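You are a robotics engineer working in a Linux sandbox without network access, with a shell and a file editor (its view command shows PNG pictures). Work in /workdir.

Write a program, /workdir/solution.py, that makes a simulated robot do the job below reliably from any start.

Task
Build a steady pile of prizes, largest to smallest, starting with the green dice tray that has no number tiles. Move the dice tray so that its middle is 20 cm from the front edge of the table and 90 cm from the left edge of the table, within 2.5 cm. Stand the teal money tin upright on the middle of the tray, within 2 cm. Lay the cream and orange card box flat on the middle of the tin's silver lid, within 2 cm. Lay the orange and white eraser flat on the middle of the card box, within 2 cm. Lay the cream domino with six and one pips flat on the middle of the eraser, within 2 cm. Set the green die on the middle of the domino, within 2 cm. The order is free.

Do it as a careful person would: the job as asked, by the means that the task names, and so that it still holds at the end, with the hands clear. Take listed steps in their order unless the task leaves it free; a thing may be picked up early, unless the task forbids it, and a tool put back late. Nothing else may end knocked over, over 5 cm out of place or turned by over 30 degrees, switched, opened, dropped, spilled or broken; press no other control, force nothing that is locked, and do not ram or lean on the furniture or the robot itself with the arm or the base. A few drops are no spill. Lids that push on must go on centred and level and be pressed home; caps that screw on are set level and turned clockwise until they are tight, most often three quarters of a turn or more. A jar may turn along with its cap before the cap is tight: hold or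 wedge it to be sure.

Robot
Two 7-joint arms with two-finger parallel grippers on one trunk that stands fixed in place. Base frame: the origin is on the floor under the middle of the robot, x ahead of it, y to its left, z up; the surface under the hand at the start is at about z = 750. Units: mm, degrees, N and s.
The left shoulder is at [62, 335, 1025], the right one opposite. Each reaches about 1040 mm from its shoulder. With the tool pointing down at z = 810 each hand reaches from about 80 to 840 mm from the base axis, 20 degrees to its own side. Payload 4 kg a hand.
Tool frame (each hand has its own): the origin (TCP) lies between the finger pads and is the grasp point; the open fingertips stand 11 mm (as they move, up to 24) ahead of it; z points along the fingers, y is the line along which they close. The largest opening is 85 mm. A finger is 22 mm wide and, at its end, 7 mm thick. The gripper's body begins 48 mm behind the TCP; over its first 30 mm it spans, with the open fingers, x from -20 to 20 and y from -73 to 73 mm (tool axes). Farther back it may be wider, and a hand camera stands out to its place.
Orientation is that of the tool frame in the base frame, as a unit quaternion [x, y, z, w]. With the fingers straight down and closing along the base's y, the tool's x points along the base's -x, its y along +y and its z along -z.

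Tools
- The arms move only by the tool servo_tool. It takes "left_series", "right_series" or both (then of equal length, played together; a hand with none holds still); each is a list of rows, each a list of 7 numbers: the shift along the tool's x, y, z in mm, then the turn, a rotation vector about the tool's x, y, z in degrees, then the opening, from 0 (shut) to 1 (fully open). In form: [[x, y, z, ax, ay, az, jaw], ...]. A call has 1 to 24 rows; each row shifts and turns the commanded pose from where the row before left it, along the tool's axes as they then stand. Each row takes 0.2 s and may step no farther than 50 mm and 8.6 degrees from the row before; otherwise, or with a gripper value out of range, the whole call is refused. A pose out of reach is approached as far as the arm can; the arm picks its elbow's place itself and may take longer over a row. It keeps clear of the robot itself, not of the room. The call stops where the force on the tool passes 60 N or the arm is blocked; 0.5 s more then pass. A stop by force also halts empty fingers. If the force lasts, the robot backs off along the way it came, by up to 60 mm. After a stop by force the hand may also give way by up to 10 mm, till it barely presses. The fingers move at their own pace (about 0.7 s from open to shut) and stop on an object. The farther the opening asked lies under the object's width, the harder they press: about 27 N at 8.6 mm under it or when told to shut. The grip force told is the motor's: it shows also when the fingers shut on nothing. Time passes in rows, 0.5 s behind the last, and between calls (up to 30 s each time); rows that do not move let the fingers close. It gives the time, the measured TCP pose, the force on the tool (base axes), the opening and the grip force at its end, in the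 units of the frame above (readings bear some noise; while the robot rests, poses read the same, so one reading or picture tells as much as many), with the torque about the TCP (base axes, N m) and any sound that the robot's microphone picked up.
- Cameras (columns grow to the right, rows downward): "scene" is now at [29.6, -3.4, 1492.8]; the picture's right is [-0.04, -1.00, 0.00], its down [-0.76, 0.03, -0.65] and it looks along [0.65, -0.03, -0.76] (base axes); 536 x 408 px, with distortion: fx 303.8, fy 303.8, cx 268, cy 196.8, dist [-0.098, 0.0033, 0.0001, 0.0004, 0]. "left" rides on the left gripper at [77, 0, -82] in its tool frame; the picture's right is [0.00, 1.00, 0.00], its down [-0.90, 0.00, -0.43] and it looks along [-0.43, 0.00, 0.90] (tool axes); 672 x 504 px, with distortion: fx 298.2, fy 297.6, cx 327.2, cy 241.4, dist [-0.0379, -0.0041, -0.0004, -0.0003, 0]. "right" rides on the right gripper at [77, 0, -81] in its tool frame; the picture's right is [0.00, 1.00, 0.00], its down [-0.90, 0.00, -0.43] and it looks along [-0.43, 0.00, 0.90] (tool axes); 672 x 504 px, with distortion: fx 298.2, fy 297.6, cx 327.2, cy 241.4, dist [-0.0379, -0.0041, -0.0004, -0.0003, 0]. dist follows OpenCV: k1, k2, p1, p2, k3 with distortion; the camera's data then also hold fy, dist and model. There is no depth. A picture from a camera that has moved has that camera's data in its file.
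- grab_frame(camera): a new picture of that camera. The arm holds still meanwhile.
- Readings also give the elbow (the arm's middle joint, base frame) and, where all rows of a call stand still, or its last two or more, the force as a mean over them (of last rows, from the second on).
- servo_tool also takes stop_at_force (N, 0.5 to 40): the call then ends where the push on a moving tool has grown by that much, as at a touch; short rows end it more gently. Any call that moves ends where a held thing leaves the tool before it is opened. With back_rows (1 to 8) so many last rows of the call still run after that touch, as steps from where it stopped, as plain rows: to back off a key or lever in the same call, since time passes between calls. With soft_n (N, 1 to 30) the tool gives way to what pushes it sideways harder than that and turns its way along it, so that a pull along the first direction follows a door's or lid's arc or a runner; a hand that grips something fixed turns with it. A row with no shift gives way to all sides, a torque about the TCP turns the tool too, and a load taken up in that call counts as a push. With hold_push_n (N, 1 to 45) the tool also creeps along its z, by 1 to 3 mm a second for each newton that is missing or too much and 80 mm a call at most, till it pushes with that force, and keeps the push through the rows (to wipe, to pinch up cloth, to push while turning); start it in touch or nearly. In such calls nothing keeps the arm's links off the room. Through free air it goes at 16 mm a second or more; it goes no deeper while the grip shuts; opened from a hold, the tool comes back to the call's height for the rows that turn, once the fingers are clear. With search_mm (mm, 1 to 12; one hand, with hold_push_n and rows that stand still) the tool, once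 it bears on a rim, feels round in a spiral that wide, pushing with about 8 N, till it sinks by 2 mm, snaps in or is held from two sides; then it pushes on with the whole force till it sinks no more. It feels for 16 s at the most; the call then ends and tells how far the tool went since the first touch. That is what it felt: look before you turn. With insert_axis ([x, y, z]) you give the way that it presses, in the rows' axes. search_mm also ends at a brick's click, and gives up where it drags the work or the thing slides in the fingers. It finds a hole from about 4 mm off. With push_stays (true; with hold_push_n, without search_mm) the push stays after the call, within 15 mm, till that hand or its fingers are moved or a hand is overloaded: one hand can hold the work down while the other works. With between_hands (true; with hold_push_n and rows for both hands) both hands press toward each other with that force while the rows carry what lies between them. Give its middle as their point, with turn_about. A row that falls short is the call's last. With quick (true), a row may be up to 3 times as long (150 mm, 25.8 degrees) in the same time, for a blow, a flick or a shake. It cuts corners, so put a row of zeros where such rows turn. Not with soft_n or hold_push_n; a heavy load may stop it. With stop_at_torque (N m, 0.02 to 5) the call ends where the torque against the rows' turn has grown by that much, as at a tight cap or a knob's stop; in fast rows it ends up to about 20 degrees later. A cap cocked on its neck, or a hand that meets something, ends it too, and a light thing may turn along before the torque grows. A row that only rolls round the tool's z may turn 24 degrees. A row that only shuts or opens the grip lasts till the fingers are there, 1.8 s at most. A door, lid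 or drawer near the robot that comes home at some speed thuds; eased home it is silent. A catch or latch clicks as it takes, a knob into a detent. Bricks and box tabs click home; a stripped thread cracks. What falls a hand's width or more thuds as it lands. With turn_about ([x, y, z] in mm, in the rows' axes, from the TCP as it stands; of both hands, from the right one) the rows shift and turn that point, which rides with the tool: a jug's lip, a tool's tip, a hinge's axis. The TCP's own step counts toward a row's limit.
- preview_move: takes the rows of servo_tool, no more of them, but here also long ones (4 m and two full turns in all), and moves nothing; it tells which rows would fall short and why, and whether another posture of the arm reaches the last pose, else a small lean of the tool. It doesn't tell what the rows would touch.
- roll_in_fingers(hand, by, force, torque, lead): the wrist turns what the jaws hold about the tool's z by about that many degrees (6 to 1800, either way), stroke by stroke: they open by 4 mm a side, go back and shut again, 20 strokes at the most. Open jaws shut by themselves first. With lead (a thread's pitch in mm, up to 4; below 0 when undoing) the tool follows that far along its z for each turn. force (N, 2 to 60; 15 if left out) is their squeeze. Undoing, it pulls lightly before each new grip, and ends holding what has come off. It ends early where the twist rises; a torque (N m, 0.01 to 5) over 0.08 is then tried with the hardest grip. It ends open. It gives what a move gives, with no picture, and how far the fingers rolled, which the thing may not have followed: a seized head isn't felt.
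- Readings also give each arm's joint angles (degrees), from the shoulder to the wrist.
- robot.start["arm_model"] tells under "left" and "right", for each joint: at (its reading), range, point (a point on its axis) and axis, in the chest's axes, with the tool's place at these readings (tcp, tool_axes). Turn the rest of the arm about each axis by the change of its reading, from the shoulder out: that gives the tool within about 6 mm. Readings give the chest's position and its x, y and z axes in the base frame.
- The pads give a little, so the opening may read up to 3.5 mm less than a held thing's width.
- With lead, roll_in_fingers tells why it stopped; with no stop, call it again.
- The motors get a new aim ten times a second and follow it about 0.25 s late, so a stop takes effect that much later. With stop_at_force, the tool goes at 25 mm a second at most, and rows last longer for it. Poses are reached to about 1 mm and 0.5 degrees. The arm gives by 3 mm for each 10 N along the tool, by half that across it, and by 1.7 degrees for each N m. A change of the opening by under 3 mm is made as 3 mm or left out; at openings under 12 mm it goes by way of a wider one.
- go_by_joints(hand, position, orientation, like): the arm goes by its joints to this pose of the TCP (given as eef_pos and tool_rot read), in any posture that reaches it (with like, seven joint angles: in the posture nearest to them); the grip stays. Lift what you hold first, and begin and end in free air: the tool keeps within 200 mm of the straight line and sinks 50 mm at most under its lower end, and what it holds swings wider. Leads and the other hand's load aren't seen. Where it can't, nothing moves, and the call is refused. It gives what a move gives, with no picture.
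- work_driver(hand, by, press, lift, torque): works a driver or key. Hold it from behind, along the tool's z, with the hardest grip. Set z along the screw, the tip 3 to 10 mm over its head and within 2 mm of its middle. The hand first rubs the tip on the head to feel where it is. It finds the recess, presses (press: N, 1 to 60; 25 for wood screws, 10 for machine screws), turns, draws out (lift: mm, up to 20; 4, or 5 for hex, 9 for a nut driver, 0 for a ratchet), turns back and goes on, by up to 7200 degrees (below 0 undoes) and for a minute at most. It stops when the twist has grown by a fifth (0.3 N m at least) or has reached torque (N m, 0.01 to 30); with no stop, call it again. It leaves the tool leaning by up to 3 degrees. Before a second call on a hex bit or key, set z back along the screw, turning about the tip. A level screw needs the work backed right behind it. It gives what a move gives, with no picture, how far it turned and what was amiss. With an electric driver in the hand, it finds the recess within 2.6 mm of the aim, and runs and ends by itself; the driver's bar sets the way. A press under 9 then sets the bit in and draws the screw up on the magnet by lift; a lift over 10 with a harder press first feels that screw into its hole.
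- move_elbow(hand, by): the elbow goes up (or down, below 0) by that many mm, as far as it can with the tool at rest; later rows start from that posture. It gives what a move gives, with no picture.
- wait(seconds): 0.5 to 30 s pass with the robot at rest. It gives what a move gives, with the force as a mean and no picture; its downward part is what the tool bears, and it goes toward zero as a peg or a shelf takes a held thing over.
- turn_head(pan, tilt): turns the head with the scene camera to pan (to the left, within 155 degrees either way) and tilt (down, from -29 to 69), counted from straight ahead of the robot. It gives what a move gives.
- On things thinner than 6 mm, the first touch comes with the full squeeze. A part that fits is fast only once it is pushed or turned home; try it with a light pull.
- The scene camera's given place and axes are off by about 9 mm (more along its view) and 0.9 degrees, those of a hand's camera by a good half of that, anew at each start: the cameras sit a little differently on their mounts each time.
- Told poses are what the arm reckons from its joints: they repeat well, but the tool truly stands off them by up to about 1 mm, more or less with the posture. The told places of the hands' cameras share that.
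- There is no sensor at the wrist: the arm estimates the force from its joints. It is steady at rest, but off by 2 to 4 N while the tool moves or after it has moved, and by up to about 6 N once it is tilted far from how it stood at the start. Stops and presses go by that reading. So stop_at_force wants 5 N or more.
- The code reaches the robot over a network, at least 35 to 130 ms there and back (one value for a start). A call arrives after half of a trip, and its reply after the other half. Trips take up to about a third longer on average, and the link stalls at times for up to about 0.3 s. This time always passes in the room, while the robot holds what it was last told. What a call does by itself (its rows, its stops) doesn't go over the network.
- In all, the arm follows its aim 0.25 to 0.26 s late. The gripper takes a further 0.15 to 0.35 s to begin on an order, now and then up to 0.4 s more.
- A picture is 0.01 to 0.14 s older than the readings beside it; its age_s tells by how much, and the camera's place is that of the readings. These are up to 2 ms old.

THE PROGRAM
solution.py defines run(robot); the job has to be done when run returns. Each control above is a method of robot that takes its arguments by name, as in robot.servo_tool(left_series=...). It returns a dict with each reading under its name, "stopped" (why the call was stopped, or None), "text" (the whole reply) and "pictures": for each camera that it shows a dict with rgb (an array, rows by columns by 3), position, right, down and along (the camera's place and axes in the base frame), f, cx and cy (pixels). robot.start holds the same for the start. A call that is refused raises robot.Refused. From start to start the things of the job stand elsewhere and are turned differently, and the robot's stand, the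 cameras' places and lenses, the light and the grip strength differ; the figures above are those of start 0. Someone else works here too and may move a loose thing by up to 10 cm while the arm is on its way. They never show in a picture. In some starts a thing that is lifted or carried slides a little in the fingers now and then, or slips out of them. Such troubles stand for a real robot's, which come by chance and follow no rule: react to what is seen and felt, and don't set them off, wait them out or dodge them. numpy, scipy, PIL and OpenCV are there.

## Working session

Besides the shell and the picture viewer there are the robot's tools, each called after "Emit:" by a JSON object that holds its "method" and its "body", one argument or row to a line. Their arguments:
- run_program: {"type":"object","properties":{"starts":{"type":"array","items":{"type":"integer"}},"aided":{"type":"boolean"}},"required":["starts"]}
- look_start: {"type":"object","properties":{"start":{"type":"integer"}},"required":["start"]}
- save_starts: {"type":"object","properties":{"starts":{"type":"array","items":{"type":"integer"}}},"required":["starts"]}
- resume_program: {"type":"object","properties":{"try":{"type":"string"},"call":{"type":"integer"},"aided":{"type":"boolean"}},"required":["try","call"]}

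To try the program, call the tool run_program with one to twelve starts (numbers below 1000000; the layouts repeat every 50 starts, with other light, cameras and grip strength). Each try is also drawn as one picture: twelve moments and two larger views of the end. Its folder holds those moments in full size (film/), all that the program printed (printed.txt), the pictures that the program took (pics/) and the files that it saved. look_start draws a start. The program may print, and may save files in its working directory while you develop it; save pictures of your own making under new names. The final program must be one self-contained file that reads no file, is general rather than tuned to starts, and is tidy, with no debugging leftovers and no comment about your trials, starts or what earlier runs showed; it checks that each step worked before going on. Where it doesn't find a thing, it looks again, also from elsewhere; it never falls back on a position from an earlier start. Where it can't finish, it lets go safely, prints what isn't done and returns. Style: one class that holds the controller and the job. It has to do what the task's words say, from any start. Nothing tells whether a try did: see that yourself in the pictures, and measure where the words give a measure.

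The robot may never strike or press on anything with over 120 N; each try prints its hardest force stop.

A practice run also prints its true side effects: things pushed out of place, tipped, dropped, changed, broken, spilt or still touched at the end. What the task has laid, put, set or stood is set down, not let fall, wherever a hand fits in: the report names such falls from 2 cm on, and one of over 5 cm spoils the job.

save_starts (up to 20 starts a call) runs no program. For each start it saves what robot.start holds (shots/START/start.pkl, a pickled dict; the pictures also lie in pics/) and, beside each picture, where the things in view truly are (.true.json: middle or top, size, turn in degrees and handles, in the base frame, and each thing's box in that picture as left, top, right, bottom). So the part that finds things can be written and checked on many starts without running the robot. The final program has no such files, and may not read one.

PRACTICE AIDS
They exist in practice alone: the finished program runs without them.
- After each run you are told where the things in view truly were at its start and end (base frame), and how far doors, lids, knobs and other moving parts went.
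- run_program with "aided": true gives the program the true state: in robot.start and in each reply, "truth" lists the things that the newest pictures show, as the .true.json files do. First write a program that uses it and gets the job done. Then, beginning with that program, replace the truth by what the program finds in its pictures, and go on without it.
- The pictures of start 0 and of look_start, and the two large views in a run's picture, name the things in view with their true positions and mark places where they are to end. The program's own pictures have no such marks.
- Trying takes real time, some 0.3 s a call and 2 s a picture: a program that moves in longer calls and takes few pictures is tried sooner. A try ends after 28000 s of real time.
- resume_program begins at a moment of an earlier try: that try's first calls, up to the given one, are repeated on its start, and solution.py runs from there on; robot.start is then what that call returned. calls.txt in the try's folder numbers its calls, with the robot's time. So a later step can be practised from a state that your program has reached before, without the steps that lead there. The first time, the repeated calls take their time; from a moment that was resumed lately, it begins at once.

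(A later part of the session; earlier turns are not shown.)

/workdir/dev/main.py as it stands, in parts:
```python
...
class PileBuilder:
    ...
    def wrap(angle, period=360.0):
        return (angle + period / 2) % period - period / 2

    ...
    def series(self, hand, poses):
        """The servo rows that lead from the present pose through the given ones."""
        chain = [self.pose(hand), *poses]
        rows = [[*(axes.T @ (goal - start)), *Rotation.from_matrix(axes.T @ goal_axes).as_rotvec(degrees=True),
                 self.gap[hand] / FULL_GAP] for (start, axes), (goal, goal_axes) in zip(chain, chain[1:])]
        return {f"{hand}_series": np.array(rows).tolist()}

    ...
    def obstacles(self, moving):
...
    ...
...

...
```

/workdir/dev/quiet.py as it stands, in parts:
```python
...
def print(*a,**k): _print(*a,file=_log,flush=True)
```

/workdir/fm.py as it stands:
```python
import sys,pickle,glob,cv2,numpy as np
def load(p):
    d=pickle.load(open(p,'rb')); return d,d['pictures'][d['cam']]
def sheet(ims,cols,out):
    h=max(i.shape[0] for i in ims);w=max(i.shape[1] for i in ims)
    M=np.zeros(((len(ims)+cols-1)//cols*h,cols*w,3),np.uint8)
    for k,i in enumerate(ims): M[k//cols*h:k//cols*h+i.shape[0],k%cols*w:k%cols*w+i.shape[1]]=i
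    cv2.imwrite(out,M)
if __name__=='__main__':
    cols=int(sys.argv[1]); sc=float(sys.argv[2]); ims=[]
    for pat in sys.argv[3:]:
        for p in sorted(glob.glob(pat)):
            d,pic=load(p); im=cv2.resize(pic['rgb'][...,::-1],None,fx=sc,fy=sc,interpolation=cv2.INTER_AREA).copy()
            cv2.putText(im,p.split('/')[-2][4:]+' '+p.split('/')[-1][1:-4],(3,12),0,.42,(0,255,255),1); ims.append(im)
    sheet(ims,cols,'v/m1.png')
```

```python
        """The height map without the prize that is to be moved and with the others where last seen."""
        heights = self.heights.copy()
        self.paint(heights, moving, moving.place, TABLE_Z, 5)
        for prize in self.prizes:
            if prize is not moving and prize.place is not None:
                shape = np.zeros_like(heights)
                self.paint(shape, prize, prize.place, prize.place[2] + prize.size[2], 0)
                self.paint(shape, prize, prize.place, prize.place[2] + prize.deck[0], -9)
                heights = np.maximum(heights, shape)
        return heights

    @staticmethod
    def sunk(heights, points):
        """How deep each point lies in the height map; below zero it is clear."""
        cells = np.round((points[:, :2] - MAP_MIDDLE) / MAP_CELL + MAP_HALF).astype(int)
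        return heights[tuple(np.clip(cells, 0, np.array(heights.shape) - 1).T)] - points[:, 2]

    # ---------------------------------------------------------------- finding the prizes

    @staticmethod
    def drawing(prize, ground, cell):
        """The top face on its ground, four pixels a mm: colour, window with outline, inner window."""
        length, width = prize.size[:2]
        rim = np.clip(min(length, width) / 4, 5, 12)
        half = int(4 * (np.hypot(length, width) / 2 + rim + 6))
        colour = np.full((2 * half + 1, 2 * half + 1, 3), ground, np.float32)
        counts, outer, inner = (np.full(colour.shape[:2], value, np.float32) for value in (1, 0, 0))

        def patch(x, y, size_x, size_y):
            return tuple(slice(round(half + 4 * at - 2 * size), round(half + 4 * at + 2 * size) + 1)
                         for at, size in ((x, size_x), (y, size_y)))

        for *box, paint in prize.face:
            counts[patch(*box)] = paint is not None
            if paint is not None:
                colour[patch(*box)] = paint
        outer[patch(0, 0, length + 2 * rim, width + 2 * rim)] = 1
        if prize.inner:
            inner[patch(0, 0, *prize.inner)] = 1
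        return np.dstack([cv2.GaussianBlur(colour, (0, 0), max(2.4, 2 * cell)), outer * counts, inner * counts])

    def match(self, prize, view, middle, radius, level, cell, yaws, count=1):
        """The best (score, place) pairs for the prize resting on a level (height, colour) near middle."""
        drawing = self.drawing(prize, level[1], cell)
        z = level[0] + prize.size[2]
        reach = (np.broadcast_to(radius, 2) / cell).astype(int)
        half = int(len(drawing) / 8 / cell)
        blur = max(0.3, 0.4 * cell * view.lens[0, 0] / (view.origin[2] - z))
        gain = np.float32([0.6, 1, 1])
        picture = self.plan_view(view, cv2.GaussianBlur(view.rgb, (0, 0), blur), middle, reach + half, cell, z)
        clear = self.plan_view(view, view.clear, middle, reach + half, cell, z) > 250
        shape = [fft.next_fast_len(size, True) for size in clear.shape]

        def spectra(rgb, window):
            shades = np.moveaxis(self.shades(rgb) * gain, 2, 0)
            return fft.rfft2(np.array([window, *(shades * window), (shades ** 2).sum(axis=0) * window]), shape)

        seen = spectra(picture, clear.astype(np.float32))
        scores = []
        for yaw in yaws:
            warp = cv2.getRotationMatrix2D((0, 0), -yaw, 4 * cell)
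            warp[:, 2] = len(drawing) // 2 - warp[:, :2] @ [half, half]
            turned = cv2.warpAffine(drawing, warp, (2 * half + 1, 2 * half + 1),
                                    flags=cv2.INTER_NEAREST | cv2.WARP_INVERSE_MAP, borderMode=cv2.BORDER_REPLICATE)
            windows = [(turned[..., 3], 2.0), (turned[..., 4], 0.0)][:2 if prize.inner else 1]
            scores.append(np.mean([self.correlate(seen, spectra(turned[..., :3], window), shape, reach, hue_weight)
                                   for window, hue_weight in windows], axis=0))
        scores, found = np.array(scores), []
        apart = int(0.6 * max(prize.size[:2]) / cell)
        for _ in range(count):
            k, i, j = np.unravel_index(scores.argmax(), scores.shape)
            found.append((scores[k, i, j], np.array([*(middle[:2] + ([i, j] - reach) * cell), level[0], yaws[k]])))
            scores[:, max(0, i - apart):i + apart + 1, max(0, j - apart):j + apart + 1] = -1
        return found

    @staticmethod
    def correlate(seen, drawn, shape, reach, hue_weight):
        """Normalised correlation of two windowed images at all shifts, from their spectra.

        Faint contrast, a wrong mean hue and a largely hidden window each lower the score.
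        """
        drawn = drawn.conj()
        products = np.concatenate([seen * drawn[0], seen[0] * drawn[1:], [(seen[1:4] * drawn[1:4]).sum(axis=0)]])
        sums = fft.irfft2(products, shape)[:, :2 * reach[0] + 1, :2 * reach[1] + 1]
        area, seen_sum, drawn_sum = np.maximum(sums[0], 1), sums[1:4], sums[5:8]
        seen_spread = sums[4] - (seen_sum ** 2).sum(axis=0) / area
        drawn_spread = sums[8] - (drawn_sum ** 2).sum(axis=0) / area
        shared = sums[9] - (seen_sum * drawn_sum).sum(axis=0) / area
        seen_spread += 0.05 * drawn_spread + hue_weight * ((seen_sum - drawn_sum)[1:] ** 2).sum(axis=0) / area
        visible = np.clip((area / drawn[0, 0, 0].real - 0.3) / 0.3, 0, 1)
        return visible * shared / np.sqrt(np.maximum(seen_spread * drawn_spread, 1e-3))

    def levels(self):
        """Height and colour of each surface that a prize may rest on."""
        return [(TABLE_Z, LEATHER)] + [(prize.place[2] + prize.deck[0], prize.deck[1]) for prize in self.pile]

    def level_under(self, point):
        inside = [np.all(np.abs((point[:2] - prize.place[:2]) @ self.turn(prize.place[3])[:2, :2])
                         < np.array(prize.size[:2]) / 2 + 2) for prize in self.pile]
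        return [level for level, bears in zip(self.levels(), [True, *inside]) if bears][-1]

    def spot(self, prize, view, near, radius, levels):
        """The prize's exact place near a point of the view, or None."""
        best = (prize.sure, None)
        for level in levels:
            (_, place), = self.match(prize, view, near, radius, level, prize.grain, np.arange(0, prize.symmetry, 10))
            (score, place), = self.match(prize, view, place, 2 * prize.grain, level, prize.grain / 3,
                                         place[3] + np.arange(-8, 8.1, 1))
            if score > best[0] and level == self.level_under(place):
                best = score, place
        return best[1]

    def candidates(self, prize):
        """The likeliest places of the prize in the latest survey."""
        level = self.levels()[0]
        found = [hit for view in self.survey_views
                 for hit in self.match(prize, view, self.unproject(view, [view.lens[:2, 2] - [0, 40]], TABLE_Z)[0],
                                       (260, 340), level, prize.grain, np.arange(0, prize.symmetry, 15), count=2)]
        places = []
        for score, place in sorted(found, key=lambda hit: -hit[0]):
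            if score > 0.6 * prize.sure and all(np.linalg.norm(place[:2] - other[:2]) > 60 for other in places):
                places.append(place)
        return places[:3]

    def inspect(self, point, heading=0.0):
        """A close view of the point from as nearly above it as a hand can get, or None."""
        options = []
        for hand, tilt in itertools.product(SIDE, range(15, 61, 5)):
            bearing = np.degrees(np.arctan2(point[1] - SHOULDER[1] * SIDE[hand], point[0] - SHOULDER[0]))
            yaw = heading + (bearing if tilt > 20 else 0)
            axes = self.tool_axes(yaw, tilt)
            pose = point - 300 * self.tool_axes(yaw, tilt - 15)[:, 2] - axes @ CAMERA, axes
            cost = tilt + 3 * self.overreach(hand, pose) + 0.1 * abs(bearing) + 10 * (hand in self.parked)
            options.append((cost, hand, pose))
        _, hand, pose = min(options, key=lambda option: option[0])
        self.make_room_for(hand)
        if self.gap[hand] < FULL_GAP:
            self.set_gap(hand, FULL_GAP)
        if not self.travel(hand, self.raised(pose, max(0.0, TABLE_Z + 170 - pose[0][2]))):
            return None
        view = self.photo(hand)
        self.carve(view)
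        return view

    def look_at(self, prize, guess, heading=0.0):
        """Looks for the prize around a guessed place and notes where it is. Tells whether it was there."""
        view = self.inspect(guess[:3] + [0, 0, prize.size[2]], heading)
        close = self.pile and np.linalg.norm(guess[:2] - self.goal[:2]) < 300
        place = view and self.spot(prize, view, guess, 140, self.levels()[:None if close else 1])
        if place is None:
            return False
        prize.place = place
        return True

    def locate(self, prize):
        """Finds the prize: where it was last seen, from several sides, or else anywhere on the table."""
        last, prize.place = prize.place, None
        if last is not None and any(self.look_at(prize, last, heading) for heading in (0, 50, -50)):
            return True
        for shift in SURVEY_SHIFTS:
            if last is not None or any(shift):
                self.survey(shift)
            if any(self.look_at(prize, guess) for guess in self.candidates(prize)):
                return True
        return False

    # ---------------------------------------------------------------- grasping

    def grasp_pose(self, prize, place, grasp):
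        """The tool's pose that has the middle of the pads' contact on the grip point."""
        x, y, _, width, low = grasp.grip
        axes = self.tool_axes(place[3] + grasp.yaw, grasp.tilt)
        pad = np.array(list(itertools.product(np.linspace(-11, 11, 12), [0],
                                              self.fingertip(width) - np.arange(0, 38, 2)))) @ axes.T
        height = low - pad[:, 2].min()
        contact = pad[pad[:, 2] + height < prize.size[2]].mean(axis=0)
        return place[:3] + self.turn(place[3]) @ [x, y, 0] + [-contact[0], -contact[1], height], axes

    def plan_grasp(self, prize, target):
        """The grasp that best keeps clear of everything and within reach, here and at the target."""
        heights = self.obstacles(prize)
        near = cv2.dilate(heights, np.ones((5, 5), np.uint8))
        options = []
        for grip, spare in itertools.product(prize.grips, (24, 14, 8)):
            gap = min(FULL_GAP, grip[3] + spare)
            points = self.hand_points(gap)
            tilts = range(0, 66, 5) if prize.size[2] < 30 else (0, 10, 20)
            for flip, tilt in itertools.product((0, 180), tilts):
                grasp = SimpleNamespace(grip=grip, yaw=grip[2] + flip, tilt=tilt, gap=gap)
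                period = min(prize.symmetry, 180)
                offset = self.wrap(prize.place[3] - target[3], period)
                grasp.target = np.array([*target[:3], prize.place[3] - offset])
                ends = [(place, self.grasp_pose(prize, place, grasp)) for place in (prize.place, grasp.target)]
                cost = tilt + (24 - spare) + 0.5 * min(np.hypot(*grip[:2]), 20)
                for _, (position, axes) in ends:
                    body = position + points @ axes.T
                    cost += 4 * np.clip(self.sunk(heights, body), 0, 4).sum() ** 0.8
                    cost += np.clip(self.sunk(near, body), 0, 4).sum() ** 0.8
                for hand in SIDE:
                    if (hand, grasp.yaw, tilt // 15) in prize.bad_grasps:
                        continue
                    strain = 0.0
                    for place, pose in ends:
                        wrist = self.wrist_from_shoulder(hand, pose)
                        twist = abs(self.wrap(place[3] + grasp.yaw - np.degrees(np.arctan2(wrist[1], wrist[0]))))
                        reach = max(self.overreach(hand, pose), self.overreach(hand, self.raised(pose, HOVER)))
                        strain += 3 * reach + 2 * reach ** 2 / 10 + 0.1 * twist + 3 * max(0, twist - 125)
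                        strain += 0.02 * np.linalg.norm(wrist)
                    options.append((cost + strain, hand, grasp))
        if not options:
            return None
        _, grasp_hand, grasp = min(options, key=lambda option: option[0])
        grasp.hand = grasp_hand
        return grasp

    def holding(self, prize, grasp):
        width = grasp.grip[3]
        return max(width - 5, width - prize.squeeze + 1.2) < self.state[f"{grasp.hand}_finger_gap"] < width + 6

    def release(self, grasp):
        """Opens the fingers just clear of the prize and draws them straight up."""
        self.set_gap(grasp.hand, grasp.gap)
        self.glide(grasp.hand, self.raised(self.pose(grasp.hand), HOVER), step=15)

    def pick(self, prize, grasp):
        """Brings the fingers round the prize, looking at it on the way, and closes them on it."""
        hand = grasp.hand
        self.make_room_for(hand)
        self.set_gap(hand, FULL_GAP)
        pose, goal = (self.grasp_pose(prize, place, grasp) for place in (prize.place, grasp.target))
        above = prize.size[2] - grasp.grip[4] + 12
        if not (self.travel(hand, self.raised(pose, above + HOVER - 20))
                and self.can_follow(hand, [pose, self.raised(pose, HOVER), self.raised(goal, HOVER), goal])):
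            prize.bad_grasps.append((hand, grasp.yaw, grasp.tilt // 15))
            return False
        if not self.still_there(prize, grasp, 15):
            return False
        self.set_gap(hand, grasp.gap)
        for height, step, leeway in ((above, 5.0, 12), (0.0, 2.5, 5)):
            pose = self.raised(self.grasp_pose(prize, prize.place, grasp), height)
            self.feel(hand, pose, step, force=8)
            blocked = np.linalg.norm(self.pose(hand)[0] - pose[0]) > 3.5
            if not self.still_there(prize, grasp, leeway):
                break
            if blocked:
                prize.bad_grasps.append((hand, grasp.yaw, grasp.tilt // 15))
                break
        else:
            self.set_gap(hand, grasp.grip[3] - prize.squeeze)
            if self.holding(prize, grasp):
                return True
        self.release(grasp)
        return False

    def still_there(self, prize, grasp, leeway):
        """Checks in the grasping hand's picture that the prize lies as expected, and refines its place."""
        view = self.photo(grasp.hand)
        close = self.pose(grasp.hand)[0][2] < prize.place[2] + prize.size[2] + 20
        place = self.spot(prize, view, prize.place, 110, [self.level_under(prize.place)])
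        if place is None:
            return close or max(prize.size) > 100
        turned = self.wrap(place[3] - prize.place[3], min(prize.symmetry, 180))
        if np.linalg.norm(place[:2] - prize.place[:2]) > leeway + max(prize.size) / 40 or abs(turned) > 15:
            prize.place = place
            return False
        if not close:
            prize.place = np.array([*place[:3], prize.place[3] + turned])
        return True

    # ---------------------------------------------------------------- carrying and placing

    def carry(self, prize, grasp, start, end, heights):
        """Carries the held prize from one place to just over another, no higher than the way needs."""
        hand = grasp.hand
        heights = cv2.dilate(heights, np.ones((13, 13), np.uint8))
        distance = np.linalg.norm(end[:2] - start[:2])
        places = np.linspace(start, end, int(distance / 10) + 2)
        places[:, 2] = 0
        points = self.hand_points(grasp.grip[3])
        poses = [self.grasp_pose(prize, place, grasp) for place in places]
        needed = np.array([self.sunk(heights, np.vstack([position + points @ axes.T, self.foot_points(prize, place)])).max()
                           for place, (position, axes) in zip(places, poses)])
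        needed = np.maximum(needed, min(start[2], end[2]))
        needed[0] = max(needed[0], self.pose(hand)[0][2] - poses[0][0][2] - CARRY_CLEARANCE, start[2])
        needed[-1] = max(needed[-1], end[2])
        along = np.linspace(0, distance, len(places))
        ramped = (needed - 2 * np.abs(along[:, None] - along)).max(axis=1)
        arch = np.minimum(np.maximum.accumulate(ramped), np.maximum.accumulate(ramped[::-1])[::-1])
        path = [self.raised(pose, z + CARRY_CLEARANCE) for pose, z in zip(poses, arch)]
        return (self.glide(hand, path[0], step=12) and self.holding(prize, grasp)
                and self.glide(hand, *path[1:], step=28) and self.holding(prize, grasp))

    def set_down(self, prize, grasp, place):
        """Lowers the held prize until it bears on what is under it. Tells whether it does."""
        hand = grasp.hand
        pose = self.grasp_pose(prize, place, grasp)
        if self.pose(hand)[0][2] > pose[0][2] + 24:
            self.feel(hand, self.raised(pose, 18), step=5, force=8)
        early = None
        for _ in range(3):
            if not self.feel(hand, self.raised(pose, -9), step=1.2, force=5) or not self.holding(prize, grasp):
                return False
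            height = self.pose(hand)[0][2] - pose[0][2]
            if height < 3.5 or (early is not None and abs(height - early) < 2):
                return height < 20
            early = height
            self.glide(hand, self.raised(self.pose(hand), 3), step=2)
        return False

    def transfer(self, prize, grasp):
        """Takes the held prize to its target, or back if that fails. Tells whether it was set down there."""
        home, heights = prize.place, self.obstacles(prize)
        done = self.carry(prize, grasp, home, grasp.target, heights) and self.set_down(prize, grasp, grasp.target)
        if not done and self.holding(prize, grasp):
            prize.bad_grasps.append((grasp.hand, grasp.yaw, grasp.tilt // 15))
            if self.carry(prize, grasp, self.under_hand(prize, grasp), home, heights):
                self.set_down(prize, grasp, home)
        if self.holding(prize, grasp) and not done:
            self.feel(grasp.hand, self.grasp_pose(prize, self.under_hand(prize, grasp), grasp), step=4, force=5)
        self.paint(self.heights, prize, home, TABLE_Z, 5)
        prize.place = grasp.target if done else self.under_hand(prize, grasp)
        self.release(grasp)
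        return done

    def under_hand(self, prize, grasp):
        """The place that the prize would have if it came straight down from the hand."""
        position, axes = self.pose(grasp.hand)
        yaw = np.degrees(np.arctan2(axes[0, 1], -axes[1, 1])) - grasp.yaw
        place = np.array([0, 0, 0, prize.place[3] + self.wrap(yaw - prize.place[3])])
        place[:2] = (position - self.grasp_pose(prize, place, grasp)[0])[:2]
        place[2] = self.level_under(place)[0]
        return place

    # ---------------------------------------------------------------- the job

    def target(self):
        """The place for the next prize: the goal, or the middle of the pile's top."""
        if not self.pile:
            return self.goal
        return self.pile[-1].place + [0, 0, self.pile[-1].deck[0], 0]

    def lies_right(self, prize):
        """Whether the prize, as last seen, rests on the middle of its target."""
        off = prize.place[:3] - self.target()[:3]
        return abs(off[2]) < 1 and np.linalg.norm(off[:2]) < prize.within * (1 if prize.attempts < 4 else 1.7)

    def top_has_moved(self):
        """Looks at the top of the pile again; if that is out of place, it no longer counts as piled."""
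        top = self.pile.pop()
        if self.locate(top) and self.lies_right(top):
            self.pile.append(top)
            return False
        return True

    def build(self):
        """Piles up the prizes. Returns what kept it from finishing, or None."""
        for shift in SURVEY_SHIFTS:
            self.survey(shift)
            if len(self.mounts) == len(SIDE):
                self.goal = self.find_goal()
            if self.goal is not None:
                break
        else:
            return "the table's edges could not be measured"
        set_down, shaken = None, False
        while len(self.pile) < len(self.prizes):
            prize = self.prizes[len(self.pile)]
            if not self.locate(prize):
                return f"the {prize.name} was not found"
            if prize is set_down and self.lies_right(prize):
                self.pile.append(prize)
                set_down, shaken = None, False
                continue
            if shaken and self.pile and prize.place[2] < self.target()[2] - 1:
                shaken = False
                if self.top_has_moved():
                    continue
            prize.attempts += 1
            grasp = self.plan_grasp(prize, self.target()) if prize.attempts <= ATTEMPTS else None
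            if grasp is None:
                return f"the {prize.name} could not be set in its place"
            set_down = None
            if self.pick(prize, grasp):
                set_down = prize if self.transfer(prize, grasp) else None
                shaken = np.linalg.norm(prize.place[:2] - self.goal[:2]) < 200
        return None

    def run(self):
        trouble = self.build()
        for hand in SIDE:
            self.park(hand)
        if trouble:
            missing = ", ".join(prize.name for prize in self.prizes[len(self.pile):])
            print(f"Stopped: {trouble}. Not piled up: {missing}.")
        else:
            print("The pile is built.")


def run(robot):
    PileBuilder(robot).run()
```

```text
New file created successfully at /workdir/dev/main.py
```

```bash
cd /workdir; cat > dev/wrap.py <<'E'


# ======== development wrapper ========
import pickle as _pk, time as _tm, traceback as _tb
_log=open('log.txt','w')
def L(*a): print(*a,file=_log,flush=True)
np.set_printoptions(suppress=True,precision=1,linewidth=200)
TN={'money tin':'money tin lid'}
class Dev(PileBuilder):
    n=0; T={}; ev=[]
    def command(s,control,**a):
        stop=super().command(control,**a)
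        nm=getattr(control,'__name__','?')
        h=a.get('hand') or ('left' if 'left_series' in a else 'right' if 'right_series' in a else None)
        if h: L('  cmd',nm,h,len(a.get(h+'_series',[])),a.get('stop_at_force',''),np.array(s.state[h+'_eef_pos']),'F',s.state[h+'_force'],'gap',s.state[h+'_finger_gap'],s.state[h+'_gripper_force'],'q',np.round(s.state[h+'_joint angles']).astype(int),'t',s.state['clock'],stop or '')
        for k in list(s.state):
            if 'reach' in k or 'heard' in k: L('  NOTE',k,s.state[k]); s.ev.append(f'{k[:16]}:{str(s.state.pop(k))[:20]}')
        if stop and 'changed by as much' not in stop: s.ev.append('STOP '+stop[:50])
        return stop
    def photo(s,hand):
        g=s.robot.grab_frame; box={}
        class P:
            def __getattr__(_,k): return getattr(R,k)
            def grab_frame(_,**a): box['r']=g(**a); return box['r']
        R=s.robot; s.robot=P()
        try: v=super().photo(hand)
        finally: s.robot=R
        s.n+=1; v.n=s.n; v.hand=hand; v.T={t['name']:t for t in box['r'].get('truth',[]) if 'centre' in t or t['name']=='table front'}; s.T.update(v.T)
        d={k:x for k,x in vars(v).items() if k not in('rgb','clear')}; d['mount']=s.mounts.get(hand); d['pile']=[(p.name,p.place) for p in s.pile]
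        d['jpg']=cv2.imencode('.jpg',v.rgb,[cv2.IMWRITE_JPEG_QUALITY,97])[1]
        _pk.dump(d,open(f'v{s.n:03d}.pkl','wb')); return v
    def calibrate(s,V):
        m=super().calibrate(V); L('mount',V[0].hand,m); return m
    def find_goal(s):
        g=super().find_goal(); L('goal',g,s.T.get('table front',{}).get('top')); return g
    def match(s,*a,**k):
        o=super().match(*a,**k); s.last=o; return o
    def spot(s,prize,view,near,radius,levels):
        s.sc=[]; m=s.match
        def mm(*a,**k): o=m(*a,**k); s.sc.append(o[0]); return o
        s.match=mm
        try: p=super().spot(prize,view,near,radius,levels)
        finally: del s.match
        t=view.T.get(TN.get(prize.name,prize.name))
        L('spot',prize.name,'v',view.n,p,[(round(float(a),2),int(b[2])) for a,b in s.sc[1::2]],'err',None if p is None or not t else np.r_[p[:2]-t['centre'][:2],s.wrap(p[3]-t['yaw']-90,min(180,prize.symmetry))],t and (t['centre'],t['tilt']))
        if p is None: s.ev.append(f'miss {prize.name} v{view.n}')
        return p
    def candidates(s,prize):
        t=_tm.time(); c=super().candidates(prize); L('cand',prize.name,c,round(_tm.time()-t,1)); return c
    def plan_grasp(s,prize,target):
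        t=_tm.time(); g=super().plan_grasp(prize,target); L('grasp',prize.name,g,round(_tm.time()-t,1))
        np.savez_compressed(f'h{s.n:03d}.npz',h=s.obstacles(prize).astype(np.int16)); return g
    def can_follow(s,h,p):
        o=super().can_follow(h,p)
        if not o: L('cannot follow',s.robot.preview_move(**s.series(h,p))['text'][:600]); s.ev.append('nofollow')
        return o
    def pick(s,prize,g):
        o=super().pick(prize,g); L('pick',prize.name,o)
        if not o: s.ev.append('pickfail '+prize.name)
        return o
    def transfer(s,prize,g):
        o=super().transfer(prize,g); L('transfer',prize.name,o)
        if not o: s.ev.append('transferfail '+prize.name)
        return o
    def lies_right(s,prize):
        o=super().lies_right(prize); L('lies',prize.name,o,prize.place[:3]-s.target()[:3])
        if not o: s.ev.append('off '+prize.name)
        return o
def run(robot):
    d=Dev(robot)
    try: d.run()
    except Exception: L(_tb.format_exc()); print(_tb.format_exc()[-600:])
    print('; '.join(d.ev)[:700])
E
cat > mk.sh <<'E'
cat dev/main.py dev/wrap.py > solution.py
E
sh mk.sh; python3 -c "import ast;ast.parse(open('solution.py').read())"; awk 'length>120' dev/main.py
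```

```text
            outline = cv2.convexHull(self.project(view, view.tool[0] + np.array(part) @ view.tool[1].T).astype(np.int32))
        needed = np.array([self.sunk(heights, np.vstack([position + points @ axes.T, self.foot_points(prize, place)])).max()
```

Emit:
{"method": "run_program", "body": {
  "starts": [101],
  "aided": true
}}

```text
start 101: the program ran to its end; ended at 451 s after 268 calls; force stops 0; side effects: none; picture: runs/009_start101/film.png
truly, at the start (base frame, mm): dice tray middle [496.0, 367.0, 769.0], turned -90.0 degrees; table front top [565.0, 50.0, 750.0], turned -90.0 degrees; money tin middle [645.0, -242.0, 793.0], turned -90.0 degrees; dice tray top [496.0, 367.0, 756.0], turned -92.0 degrees; card box middle [717.0, -380.0, 760.0], turned -90.0 degrees; money tin lid middle [645.0, -242.0, 835.0], turned -90.0 degrees; eraser middle [953.0, 148.0, 756.0], turned -90.0 degrees; domino middle [968.0, 268.0, 754.0], turned -90.0 degrees; green die middle [841.0, -250.0, 758.0], turned -99.0 degrees; card box tongue middle [666.0, -380.0, 769.0], turned to -7.1 degrees (shut 0.0, open 95.0)
truly, at the end (base frame, mm): dice tray middle [618.0, 50.0, 769.0], turned -90.0 degrees; table front top [565.0, 50.0, 750.0], turned -90.0 degrees; money tin middle [618.0, 48.0, 799.0], turned -90.0 degrees; card box middle [619.0, 48.0, 857.0], turned -90.0 degrees; money tin lid middle [618.0, 48.0, 841.0], turned -90.0 degrees; eraser middle [621.0, 48.0, 872.0], turned -90.0 degrees; domino middle [623.0, 47.0, 882.0], turned -91.0 degrees; green die middle [621.0, 45.0, 894.0], turned -91.0 degrees; dice tower middle [630.0, -610.0, 865.0], turned -90.0 degrees
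truly, parts that move: card box tongue turns from 0 (shut) to 95 (open) degrees: -7.1 at the start, -7.1 to -6.1 on the way, -6.1 at the end; dice cage turns from 0 (shut) to 180 (open) degrees: 0 at the start, 0 to 0 on the way, 0 at the end; paper drawer slides from 0 (shut) to 300 (open) mm: 0 at the start, 0 to 0 on the way, 0 at the end; card box flap turns from 0 (shut) to 90 (open) degrees: 38.8 at the start, 38.8 to 39.2 on the way, 39.2 at the end; dice drawer slides from 0 (shut) to 300 (open) mm: 0 at the start, 0 to 0 on the way, 0 at the end; folded card leaf turns from -50 (shut) to 120 (open) degrees: 0.6 at the start, 0.6 to 0.6 on the way, 0.6 at the end; card box left tab turns from 90 (shut) to 95 (open) degrees: 80 at the start, 80 to 80 on the way, 80 at the end
The pile is built.
pickfail dice tray; pickfail dice tray; miss dice tray v19; miss dice tray v20; pickfail dice tray; miss dice tray v22; miss dice tray v23; miss dice tray v24; miss money tin v29
```

```bash
cd /workdir; grep -v '^  cmd' runs/009_start101/log.txt | cut -c1-230; grep -n '' runs/009_start101/log.txt | sed -n '/grasp money/,/grasp eraser/p' | cut -c1-200
```

```text
mount right [-1.3 -4.7  7.3  0.3  0.3 -0.4]
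mount left [ 3.4  3.7 -6.   0.1  0.5  0.8]
goal [616.  49. 750.   0.] [565.0, 50.0, 750.0]
cand dice tray [array([497.5, 364.6, 750. ,   0. ]), array([948.6, 758.3, 750. ,   0. ])] 2.7
spot dice tray v 13 [494.8 365.9 750.    0. ] [(0.87, 750)] err [-1.2 -1.1  0. ] ([496.0, 367.0, 769.0], 0)
grasp dice tray namespace(grip=(0, 115, 0, 8, 9), yaw=0, tilt=0, gap=32, target=array([616.,  49., 750.,   0.]), hand='left') 0.1
spot dice tray v 14 [506.8 383.2 750.    0. ] [(0.68, 750)] err [10.8 16.2  0. ] ([496.0, 367.0, 769.0], 0)
pick dice tray False
spot dice tray v 15 [494.8 365.9 750.    0. ] [(0.87, 750)] err [-1.2 -1.1  0. ] ([496.0, 367.0, 769.0], 0)
grasp dice tray namespace(grip=(0, 115, 0, 8, 9), yaw=0, tilt=0, gap=32, target=array([616.,  49., 750.,   0.]), hand='left') 0.1
spot dice tray v 16 [506.8 383.2 750.    0. ] [(0.69, 750)] err [10.8 16.2  0. ] ([496.0, 367.0, 769.0], 0)
pick dice tray False
spot dice tray v 17 [496.1 365.9 750.    0. ] [(0.87, 750)] err [ 0.1 -1.1  0. ] ([496.0, 367.0, 769.0], 0)
grasp dice tray namespace(grip=(0, 115, 0, 8, 9), yaw=0, tilt=0, gap=32, target=array([616.,  49., 750.,   0.]), hand='left') 0.1
spot dice tray v 18 [506.8 383.2 750.    0. ] [(0.69, 750)] err [10.8 16.2  0. ] ([496.0, 367.0, 769.0], 0)
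spot dice tray v 19 None [(0.59, 750)] err None ([496.0, 367.0, 769.0], 0)
spot dice tray v 20 None [(0.44, 750)] err None ([496.0, 367.0, 769.0], 0)
pick dice tray False
spot dice tray v 21 [494.8 365.9 750.    0. ] [(0.87, 750)] err [-1.2 -1.1  0. ] ([496.0, 367.0, 769.0], 0)
grasp dice tray namespace(grip=(-90, 0, 90, 8, 9), yaw=270, tilt=0, gap=32, target=array([616.,  49., 750.,   0.]), hand='left') 0.1
spot dice tray v 22 None [(0.65, 750)] err None ([496.0, 367.0, 769.0], 0)
spot dice tray v 23 None [(0.45, 750)] err None ([496.0, 367.0, 769.0], 0)
spot dice tray v 24 None [(0.1, 750)] err None ([496.0, 367.0, 769.0], 0)
pick dice tray True
transfer dice tray True
spot dice tray v 25 [617.3  49.  750.    0. ] [(0.89, 750)] err [-0.7 -1.   0. ] ([618.0, 50.0, 769.0], 0)
lies dice tray True [1.3 0.  0. ]
cand money tin [array([ 644.7, -242.6,  750. ,    0. ]), array([ 679.3, -428.7,  750. ,  135. ]), array([ 409.3, -393.7,  750. ,   15. ])] 2.6
spot money tin v 26 [ 645.5 -241.7  750.     0. ] [(0.86, 750), (0.47, 756)] err [0.5 0.3 0. ] ([645.0, -242.0, 835.0], 0)
grasp money tin namespace(grip=(0, 0, 90, 75, 42), yaw=90, tilt=0, gap=85.0, target=array([617.3,  49. , 756. ,   0. ]), hand='right') 0.0
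spot money tin v 27 [ 645.5 -240.9  750.     0. ] [(0.71, 750)] err [0.5 1.1 0. ] ([645.0, -242.0, 835.0], 0)
spot money tin v 28 [ 646.3 -240.9  750.     0. ] [(0.65, 750)] err [1.3 1.1 0. ] ([645.0, -242.0, 835.0], 0)
spot money tin v 29 None [(0.45, 750)] err None ([645.0, -242.0, 835.0], 0)
pick money tin True
transfer money tin True
spot money tin v 30 [618.2  47.3 756.    0. ] [(0.46, 750), (0.85, 756)] err [ 0.2 -0.7  0. ] ([618.0, 48.0, 841.0], 0)
lies money tin True [ 0.8 -1.7  0. ]
cand card box [array([ 717.2, -380.1,  750. ,    0. ]), array([405. , 563.1, 750. ,   0. ]), array([ 644.7, -195.1,  750. ,   90. ])] 4.5
spot card box v 31 [ 717.2 -380.1  750.     0. ] [(0.83, 750)] err [ 0.2 -0.1  0. ] ([717.0, -380.0, 760.0], 0)
grasp card box namespace(grip=(0, 0, 0, 68, 2), yaw=0, tilt=5, gap=85.0, target=array([618.2,  47.3, 846. ,   0. ]), hand='right') 0.2
spot card box v 32 [ 717.2 -380.1  750.     0. ] [(0.77, 750)] err [ 0.2 -0.1  0. ] ([717.0, -380.0, 760.0], 0)
spot card box v 33 [ 717.2 -380.1  750.     0. ] [(0.76, 750)] err [ 0.2 -0.1  0. ] ([717.0, -380.0, 760.0], 0)
spot card box v 34 [ 716.3 -380.1  750.     0. ] [(0.76, 750)] err [-0.7 -0.1  0. ] ([717.0, -380.0, 760.0], 0)
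pick card box True
transfer card box True
spot card box v 35 [619.   47.3 846.    0. ] [(0.37, 750), (0.42, 756), (0.68, 846)] err [0.  0.3 0. ] ([619.0, 47.0, 857.0], 0)
lies card box True [0.8 0.  0. ]
cand eraser [array([951.8, 146.4, 750. ,   0. ]), array([911.8,  38.4, 750. , 180. ]), array([913.5,  98.5, 750. ,   0. ])] 5.5
spot eraser v 36 [951.1 147.1 750.   -1. ] [(0.93, 750)] err [-1.9 -0.9 -1. ] ([953.0, 148.0, 756.0], 0)
grasp eraser namespace(grip=(0, 0, 0, 62, 2), yaw=0, tilt=45, gap=70, target=array([619. ,  47.3, 866. ,   0. ]), hand='left') 0.2
spot eraser v 37 [951.8 146.4 750.    0. ] [(0.95, 750)] err [-1.2 -1.6  0. ] ([953.0, 148.0, 756.0], 0)
spot eraser v 38 [951.8 146.4 750.    0. ] [(0.94, 750)] err [-1.2 -1.6  0. ] ([953.0, 148.0, 756.0], 0)
spot eraser v 39 [951.8 146.4 750.   -1. ] [(0.89, 750)] err [-1.2 -1.6 -1. ] ([953.0, 148.0, 756.0], 0)
pick eraser True
transfer eraser True
spot eraser v 40 [620.3  47.3 866.   -1. ] [(0.72, 750), (0.63, 756), (0.92, 846), (0.93, 866)] err [-0.7 -0.7 -1. ] ([621.0, 48.0, 872.0], 0)
lies eraser True [1.3 0.  0. ]
cand domino [array([967.3, 266.4, 750. ,   0. ]), array([ 594.8, -236.2,  750. ,   90. ]), array([963., 131., 750., 270.])] 10.0
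spot domino v 41 [966.8 266.4 750.   -1. ] [(0.88, 750)] err [-1.2 -1.6 -1. ] ([968.0, 268.0, 754.0], 0)
grasp domino namespace(grip=(0, 0, 0, 48, 2), yaw=0, tilt=45, gap=72, target=array([620.3,  47.3, 878. ,  -1. ]), hand='left') 0.2
spot domino v 42 [966.8 265.9 750.    0. ] [(0.89, 750)] err [-1.2 -2.1  0. ] ([968.0, 268.0, 754.0], 0)
spot domino v 43 [966.8 265.9 750.    0. ] [(0.87, 750)] err [-1.2 -2.1  0. ] ([968.0, 268.0, 754.0], 0)
spot domino v 44 [966.3 265.9 750.    0. ] [(0.84, 750)] err [-1.7 -2.1  0. ] ([968.0, 268.0, 754.0], 0)
pick domino True
transfer domino True
spot domino v 45 [621.8  45.3 878.   -1. ] [(0.27, 750), (0.28, 756), (0.59, 846), (0.57, 866), (0.58, 878)] err [-0.2 -1.7  0. ] ([622.0, 47.0, 882.0], 0)
lies domino True [ 1.5 -2.   0. ]
cand green die [array([ 840., -247.,  750.,   75.]), array([698.2, 748. , 750. ,  15. ]), array([732.7, 694. , 750. ,  45. ])] 0.9
spot green die v 46 [ 842. -250.  750.   80.] [(0.78, 750)] err [ 1. -0. -1.] ([841.0, -250.0, 758.0], 0)
grasp green die namespace(grip=(0, 0, 90, 16, 2), yaw=270, tilt=20, gap=40, target=array([621.8,  45.3, 886. ,  89. ]), hand='right') 0.1
spot green die v 47 [ 842. -250.  750.   80.] [(0.77, 750)] err [ 1. -0. -1.] ([841.0, -250.0, 758.0], 0)
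spot green die v 48 [ 842. -250.  750.   80.] [(0.72, 750)] err [ 1. -0. -1.] ([841.0, -250.0, 758.0], 0)
spot green die v 49 [ 842.5 -250.5  750.    80. ] [(0.66, 750)] err [ 1.5 -0.5 -1. ] ([841.0, -250.0, 758.0], 0)
pick green die True
transfer green die True
spot green die v 50 [621.8  45.3 886.    0. ] [(0.25, 750), (0.2, 756), (0.59, 846), (0.59, 866), (0.6, 878), (0.6, 886)] err [0.8 0.3 1. ] ([621.0, 45.0, 894.0], 0)
lies green die True [0. 0. 0.]
97:grasp money tin namespace(grip=(0, 0, 90, 75, 42), yaw=90, tilt=0, gap=85.0, target=array([617.3,  49. , 756. ,   0. ]), hand='right') 0.0
98:  cmd call right 1  [ 591.7 -242.6 1041. ] F [2.1, -0.3, 0.2] gap 85.2 0.0 q [ -9  25 -31  81  19  64 -24] t 185.8 
99:  cmd call right 0  [ 645.2 -241.7 1000.2] F [0.5, -0.9, 1.2] gap 85.2 0.2 q [ 7 42 -4 54  3 85 80] t 191.8 
100:  cmd call right 4  [ 646.5 -241.4  906.5] F [0.2, -0.2, 0.8] gap 85.2 0.0 q [ 6 45 -4 65  3 70 79] t 193.1 
101:spot money tin v 27 [ 645.5 -240.9  750.     0. ] [(0.71, 750)] err [0.5 1.1 0. ] ([645.0, -242.0, 835.0], 0)
102:  cmd call right 1  [ 646.3 -241.5  906.9] F [0.4, -0.4, 0.7] gap 85.2 0.1 q [ 6 45 -4 65  3 70 79] t 195.4 
103:  cmd call right 9 8 [ 645.3 -241.1  866.1] F [2.2, -0.6, 1.7] gap 85.2 0.1 q [ 6 47 -4 69  4 64 79] t 197.8 
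104:spot money tin v 28 [ 646.3 -240.9  750.     0. ] [(0.65, 750)] err [1.3 1.1 0. ] ([645.0, -242.0, 835.0], 0)
105:  cmd call right 24 8 [ 645.4 -241.1  805.6] F [1.8, 0.2, 1.7] gap 85.2 0.1 q [ 6 52 -4 71  4 58 79] t 204.5 
106:spot money tin v 29 None [(0.45, 750)] err None ([645.0, -242.0, 835.0], 0)
107:  cmd call right 1  [ 645.1 -241.1  807.3] F [1.3, 0.1, 2.3] gap 77.2 36.7 q [ 6 52 -4 71  4 58 79] t 207.3 
108:pick money tin True
109:  cmd call right 3  [ 646.4 -240.5  823. ] F [1.6, 0.3, -4.3] gap 77.2 36.7 q [ 6 50 -5 70  4 59 79] t 208.5 
110:  cmd call right 18  [617.8  49.2 831.5] F [1.7, -0.6, -3.1] gap 76.8 36.8 q [33 62 -3 44  3 74 55] t 212.7 
111:  cmd call right 24 5 [617.5  48.5 814.3] F [2.9, 0.9, -0.6] gap 76.8 36.3 q [33 63 -3 44  3 73 55] t 217.0 stopped in row 19 (right hand): the force on the tool changed by as much as was asked; t
112:  cmd call right 1  [617.5  48.5 814.4] F [2.2, -0.2, 0.6] gap 85.2 0.0 q [33 63 -3 44  3 73 55] t 218.1 
113:  cmd call right 7  [617.7  49.4 874.6] F [2.1, 0.0, 0.1] gap 85.2 0.1 q [33 60 -4 39  3 81 55] t 220.2 
114:transfer money tin True
115:  cmd call right 5  [ 617.1   49.2 1000.4] F [2.4, 0.4, 0.1] gap 85.2 0.1 q [ 34  62  -3  11   3 107  56] t 221.8 
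116:  cmd call right 0  [ 564.1   49.1 1047. ] F [3.2, 1.0, 0.3] gap 85.2 0.1 q [ 40  38  -5  55  14  77 -45] t 227.6 
117:spot money tin v 30 [618.2  47.3 756.    0. ] [(0.46, 750), (0.85, 756)] err [ 0.2 -0.7  0. ] ([618.0, 48.0, 841.0], 0)
118:lies money tin True [ 0.8 -1.7  0. ]
119:cand card box [array([ 717.2, -380.1,  750. ,    0. ]), array([405. , 563.1, 750. ,   0. ]), array([ 644.7, -195.1,  750. ,   90. ])] 4.5
120:  cmd call right 0  [ 657.1 -379.9 1000.6] F [3.9, 0.5, -0.9] gap 85.2 0.0 q [-19  33 -24  74  15  60  -5] t 237.2 
121:  cmd call right 2  [ 664.  -380.2  969.6] F [1.8, 0.9, 0.7] gap 85.2 0.1 q [-19  36 -23  76  15  56  -6] t 238.2 
122:spot card box v 31 [ 717.2 -380.1  750.     0. ] [(0.83, 750)] err [ 0.2 -0.1  0. ] ([717.0, -380.0, 760.0], 0)
123:grasp card box namespace(grip=(0, 0, 0, 68, 2), yaw=0, tilt=5, gap=85.0, target=array([618.2,  47.3, 846. ,   0. ]), hand='right') 0.2
124:  cmd call right 1  [ 663.9 -380.1  970. ] F [2.4, 1.1, 0.2] gap 85.2 0.1 q [-19  36 -23  76  15  56  -6] t 240.6 
125:  cmd call right 2  [ 657.8 -380.2 1000.2] F [3.0, 0.3, -1.1] gap 85.2 0.0 q [-19  33 -24  74  14  60  -5] t 241.6 
126:  cmd call right 0  [ 704.6 -380.1  999.3] F [2.6, -0.2, 0.2] gap 85.2 0.0 q [-2 46  6 45 -5 84  7] t 243.8 
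127:  cmd call right 6  [ 716.4 -379.6  840.5] F [1.2, -0.9, 0.9] gap 85.2 0.1 q [-2 54  6 59 -6 62  8] t 245.7 
128:spot card box v 32 [ 717.2 -380.1  750.     0. ] [(0.77, 750)] err [ 0.2 -0.1  0. ] ([717.0, -380.0, 760.0], 0)
129:  cmd call right 1  [ 716.5 -379.7  840.8] F [1.2, -0.9, 0.7] gap 85.2 0.0 q [-2 54  6 59 -6 62  8] t 247.9 
130:  cmd call right 9 8 [ 716.3 -379.5  799.5] F [1.9, 0.1, 1.9] gap 85.2 0.0 q [-3 57  5 60 -6 58  8] t 250.3 
131:spot card box v 33 [ 717.2 -380.1  750.     0. ] [(0.76, 750)] err [ 0.2 -0.1  0. ] ([717.0, -380.0, 760.0], 0)
132:  cmd call right 13 8 [ 716.3 -379.8  769.2] F [2.1, -0.1, 0.6] gap 85.2 0.1 q [-2 59  5 62 -6 54  8] t 254.9 
133:spot card box v 34 [ 716.3 -380.1  750.     0. ] [(0.76, 750)] err [-0.7 -0.1  0. ] ([717.0, -380.0, 760.0], 0)
134:  cmd call right 1  [ 716.3 -379.8  769.8] F [2.0, -0.2, 0.7] gap 66.5 9.6 q [-2 59  5 62 -6 54  8] t 257.5 
135:pick card box True
136:  cmd call right 3  [ 716.7 -379.7  788.9] F [1.3, 0.5, -1.7] gap 66.5 10.1 q [-2 58  5 61 -6 56  8] t 258.7 
137:  cmd call right 14  [ 660.6 -140.4  790.6] F [1.8, -0.1, -0.8] gap 66.5 9.5 q [ 22  54   8  69  -6  52 -14] t 262.1 
138:  cmd call right 14  [618.1  46.1 885. ] F [2.3, 0.0, 0.2] gap 66.5 9.7 q [ 38  55   9  49  -5  72 -32] t 265.4 
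139:  cmd call right 24 5 [618.1  48.  866.6] F [0.8, -0.1, 1.3] gap 66.5 11.2 q [ 39  56   9  50  -5  70 -32] t 270.0 stopped in row 20 (right hand): the force on the tool changed by as much as was a
140:  cmd call right 1  [618.1  48.  866.4] F [1.2, 0.0, 0.5] gap 85.2 0.0 q [ 39  56   9  50  -5  70 -32] t 271.2 
141:  cmd call right 7  [617.8  47.6 926.4] F [2.0, -0.4, -0.9] gap 85.2 0.1 q [ 38  54   9  43  -5  80 -32] t 273.2 
142:transfer card box True
143:  cmd call right 3  [ 612.8   47.9 1000.5] F [1.9, -0.1, -0.1] gap 85.2 0.1 q [ 38  53   9  32  -4  92 -33] t 274.3 
144:  cmd call right 0  [ 565.2   47.1 1067.2] F [1.9, 1.2, -0.5] gap 85.2 0.1 q [ 41  37  -2  52  11  80 -42] t 276.0 
145:spot card box v 35 [619.   47.3 846.    0. ] [(0.37, 750), (0.42, 756), (0.68, 846)] err [0.  0.3 0. ] ([619.0, 47.0, 857.0], 0)
146:lies card box True [0.8 0.  0. ]
147:cand eraser [array([951.8, 146.4, 750. ,   0. ]), array([911.8,  38.4, 750. , 180. ]), array([913.5,  98.5, 750. ,   0. ])] 5.5
148:  cmd call right 0  [ 399.7 -480.2 1099.8] F [2.7, 0.7, -0.3] gap 85.2 0.0 q [-55   3 -28  95  -4  74  28] t 288.8 
149:  cmd call left 0  [ 824.2  173.1 1000.1] F [-0.8, 3.3, -0.1] gap 85.2 0.1 q [12 48  3 49 -3 53  2] t 292.3 
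150:  cmd call left 3  [851.  168.5 941.8] F [2.7, 2.6, 2.1] gap 85.2 0.1 q [12 55  2 46 -3 50  2] t 293.5 
151:spot eraser v 36 [951.1 147.1 750.   -1. ] [(0.93, 750)] err [-1.9 -0.9 -1. ] ([953.0, 148.0, 756.0], 0)
152:grasp eraser namespace(grip=(0, 0, 0, 62, 2), yaw=0, tilt=45, gap=70, target=array([619. ,  47.3, 866. ,   0. ]), hand='left') 0.2
```

```bash
cd /workdir; cat > hm.py <<'E'
import sys,glob,numpy as np,cv2
from fm import sheet
ims=[]
for p in sys.argv[2:]:
    h=np.load(p)['h'][::-1,::-1]-750.
    im=cv2.applyColorMap((np.sqrt(np.clip(h,0,280)/280)*255).astype(np.uint8),cv2.COLORMAP_TURBO)[20:450,40:-40].copy()
    cv2.putText(im,p[5:],(3,14),0,.5,(255,255,255),1); ims.append(im)
sheet(ims,int(sys.argv[1]),'v/m1.png')
E
ls runs/009_start101/h*; python3 hm.py 2 runs/009_start101/h013.npz runs/009_start101/h036.npz
```

```text
runs/009_start101/h013.npz
runs/009_start101/h015.npz
runs/009_start101/h017.npz
runs/009_start101/h021.npz
runs/009_start101/h026.npz
runs/009_start101/h031.npz
runs/009_start101/h036.npz
runs/009_start101/h041.npz
runs/009_start101/h046.npz
```

View /workdir/v/m1.png

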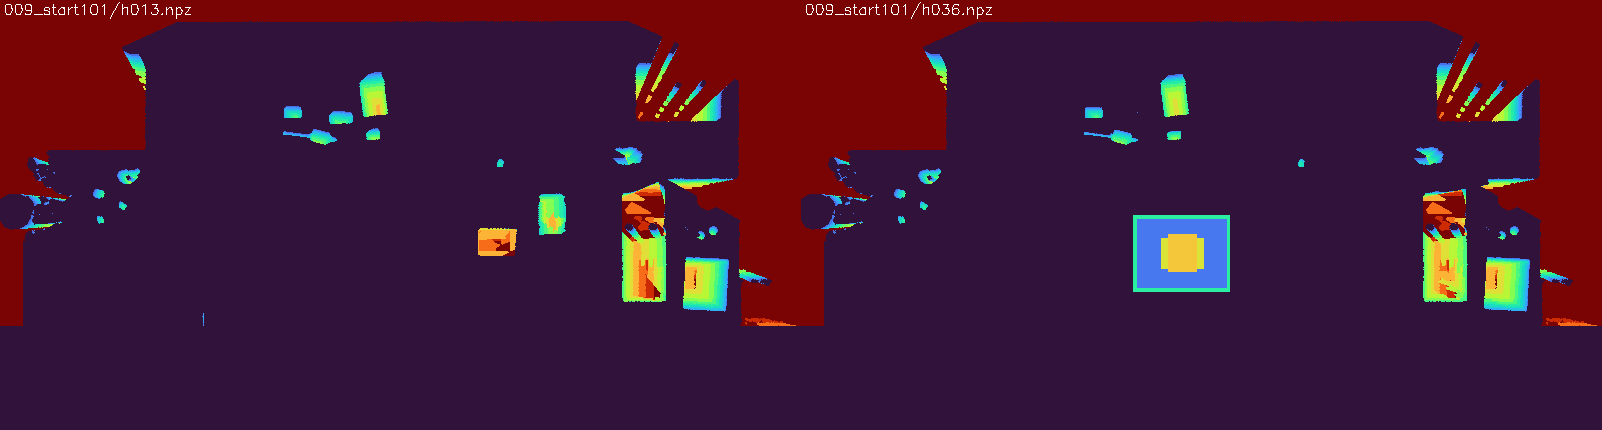

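```bash
cd /workdir; python3 - <<'E'
s=open('dev/main.py').read()
s=s.replace('''        view = self.photo(grasp.hand)
        close = self.pose''','''        if max(prize.size) > 150:
            return True
        view = self.photo(grasp.hand)
        close = self.pose''')
s=s.replace("return close or max(prize.size) > 100","return close")
open('dev/main.py','w').write(s)
E
sh mk.sh
```

```text
(no output)
```

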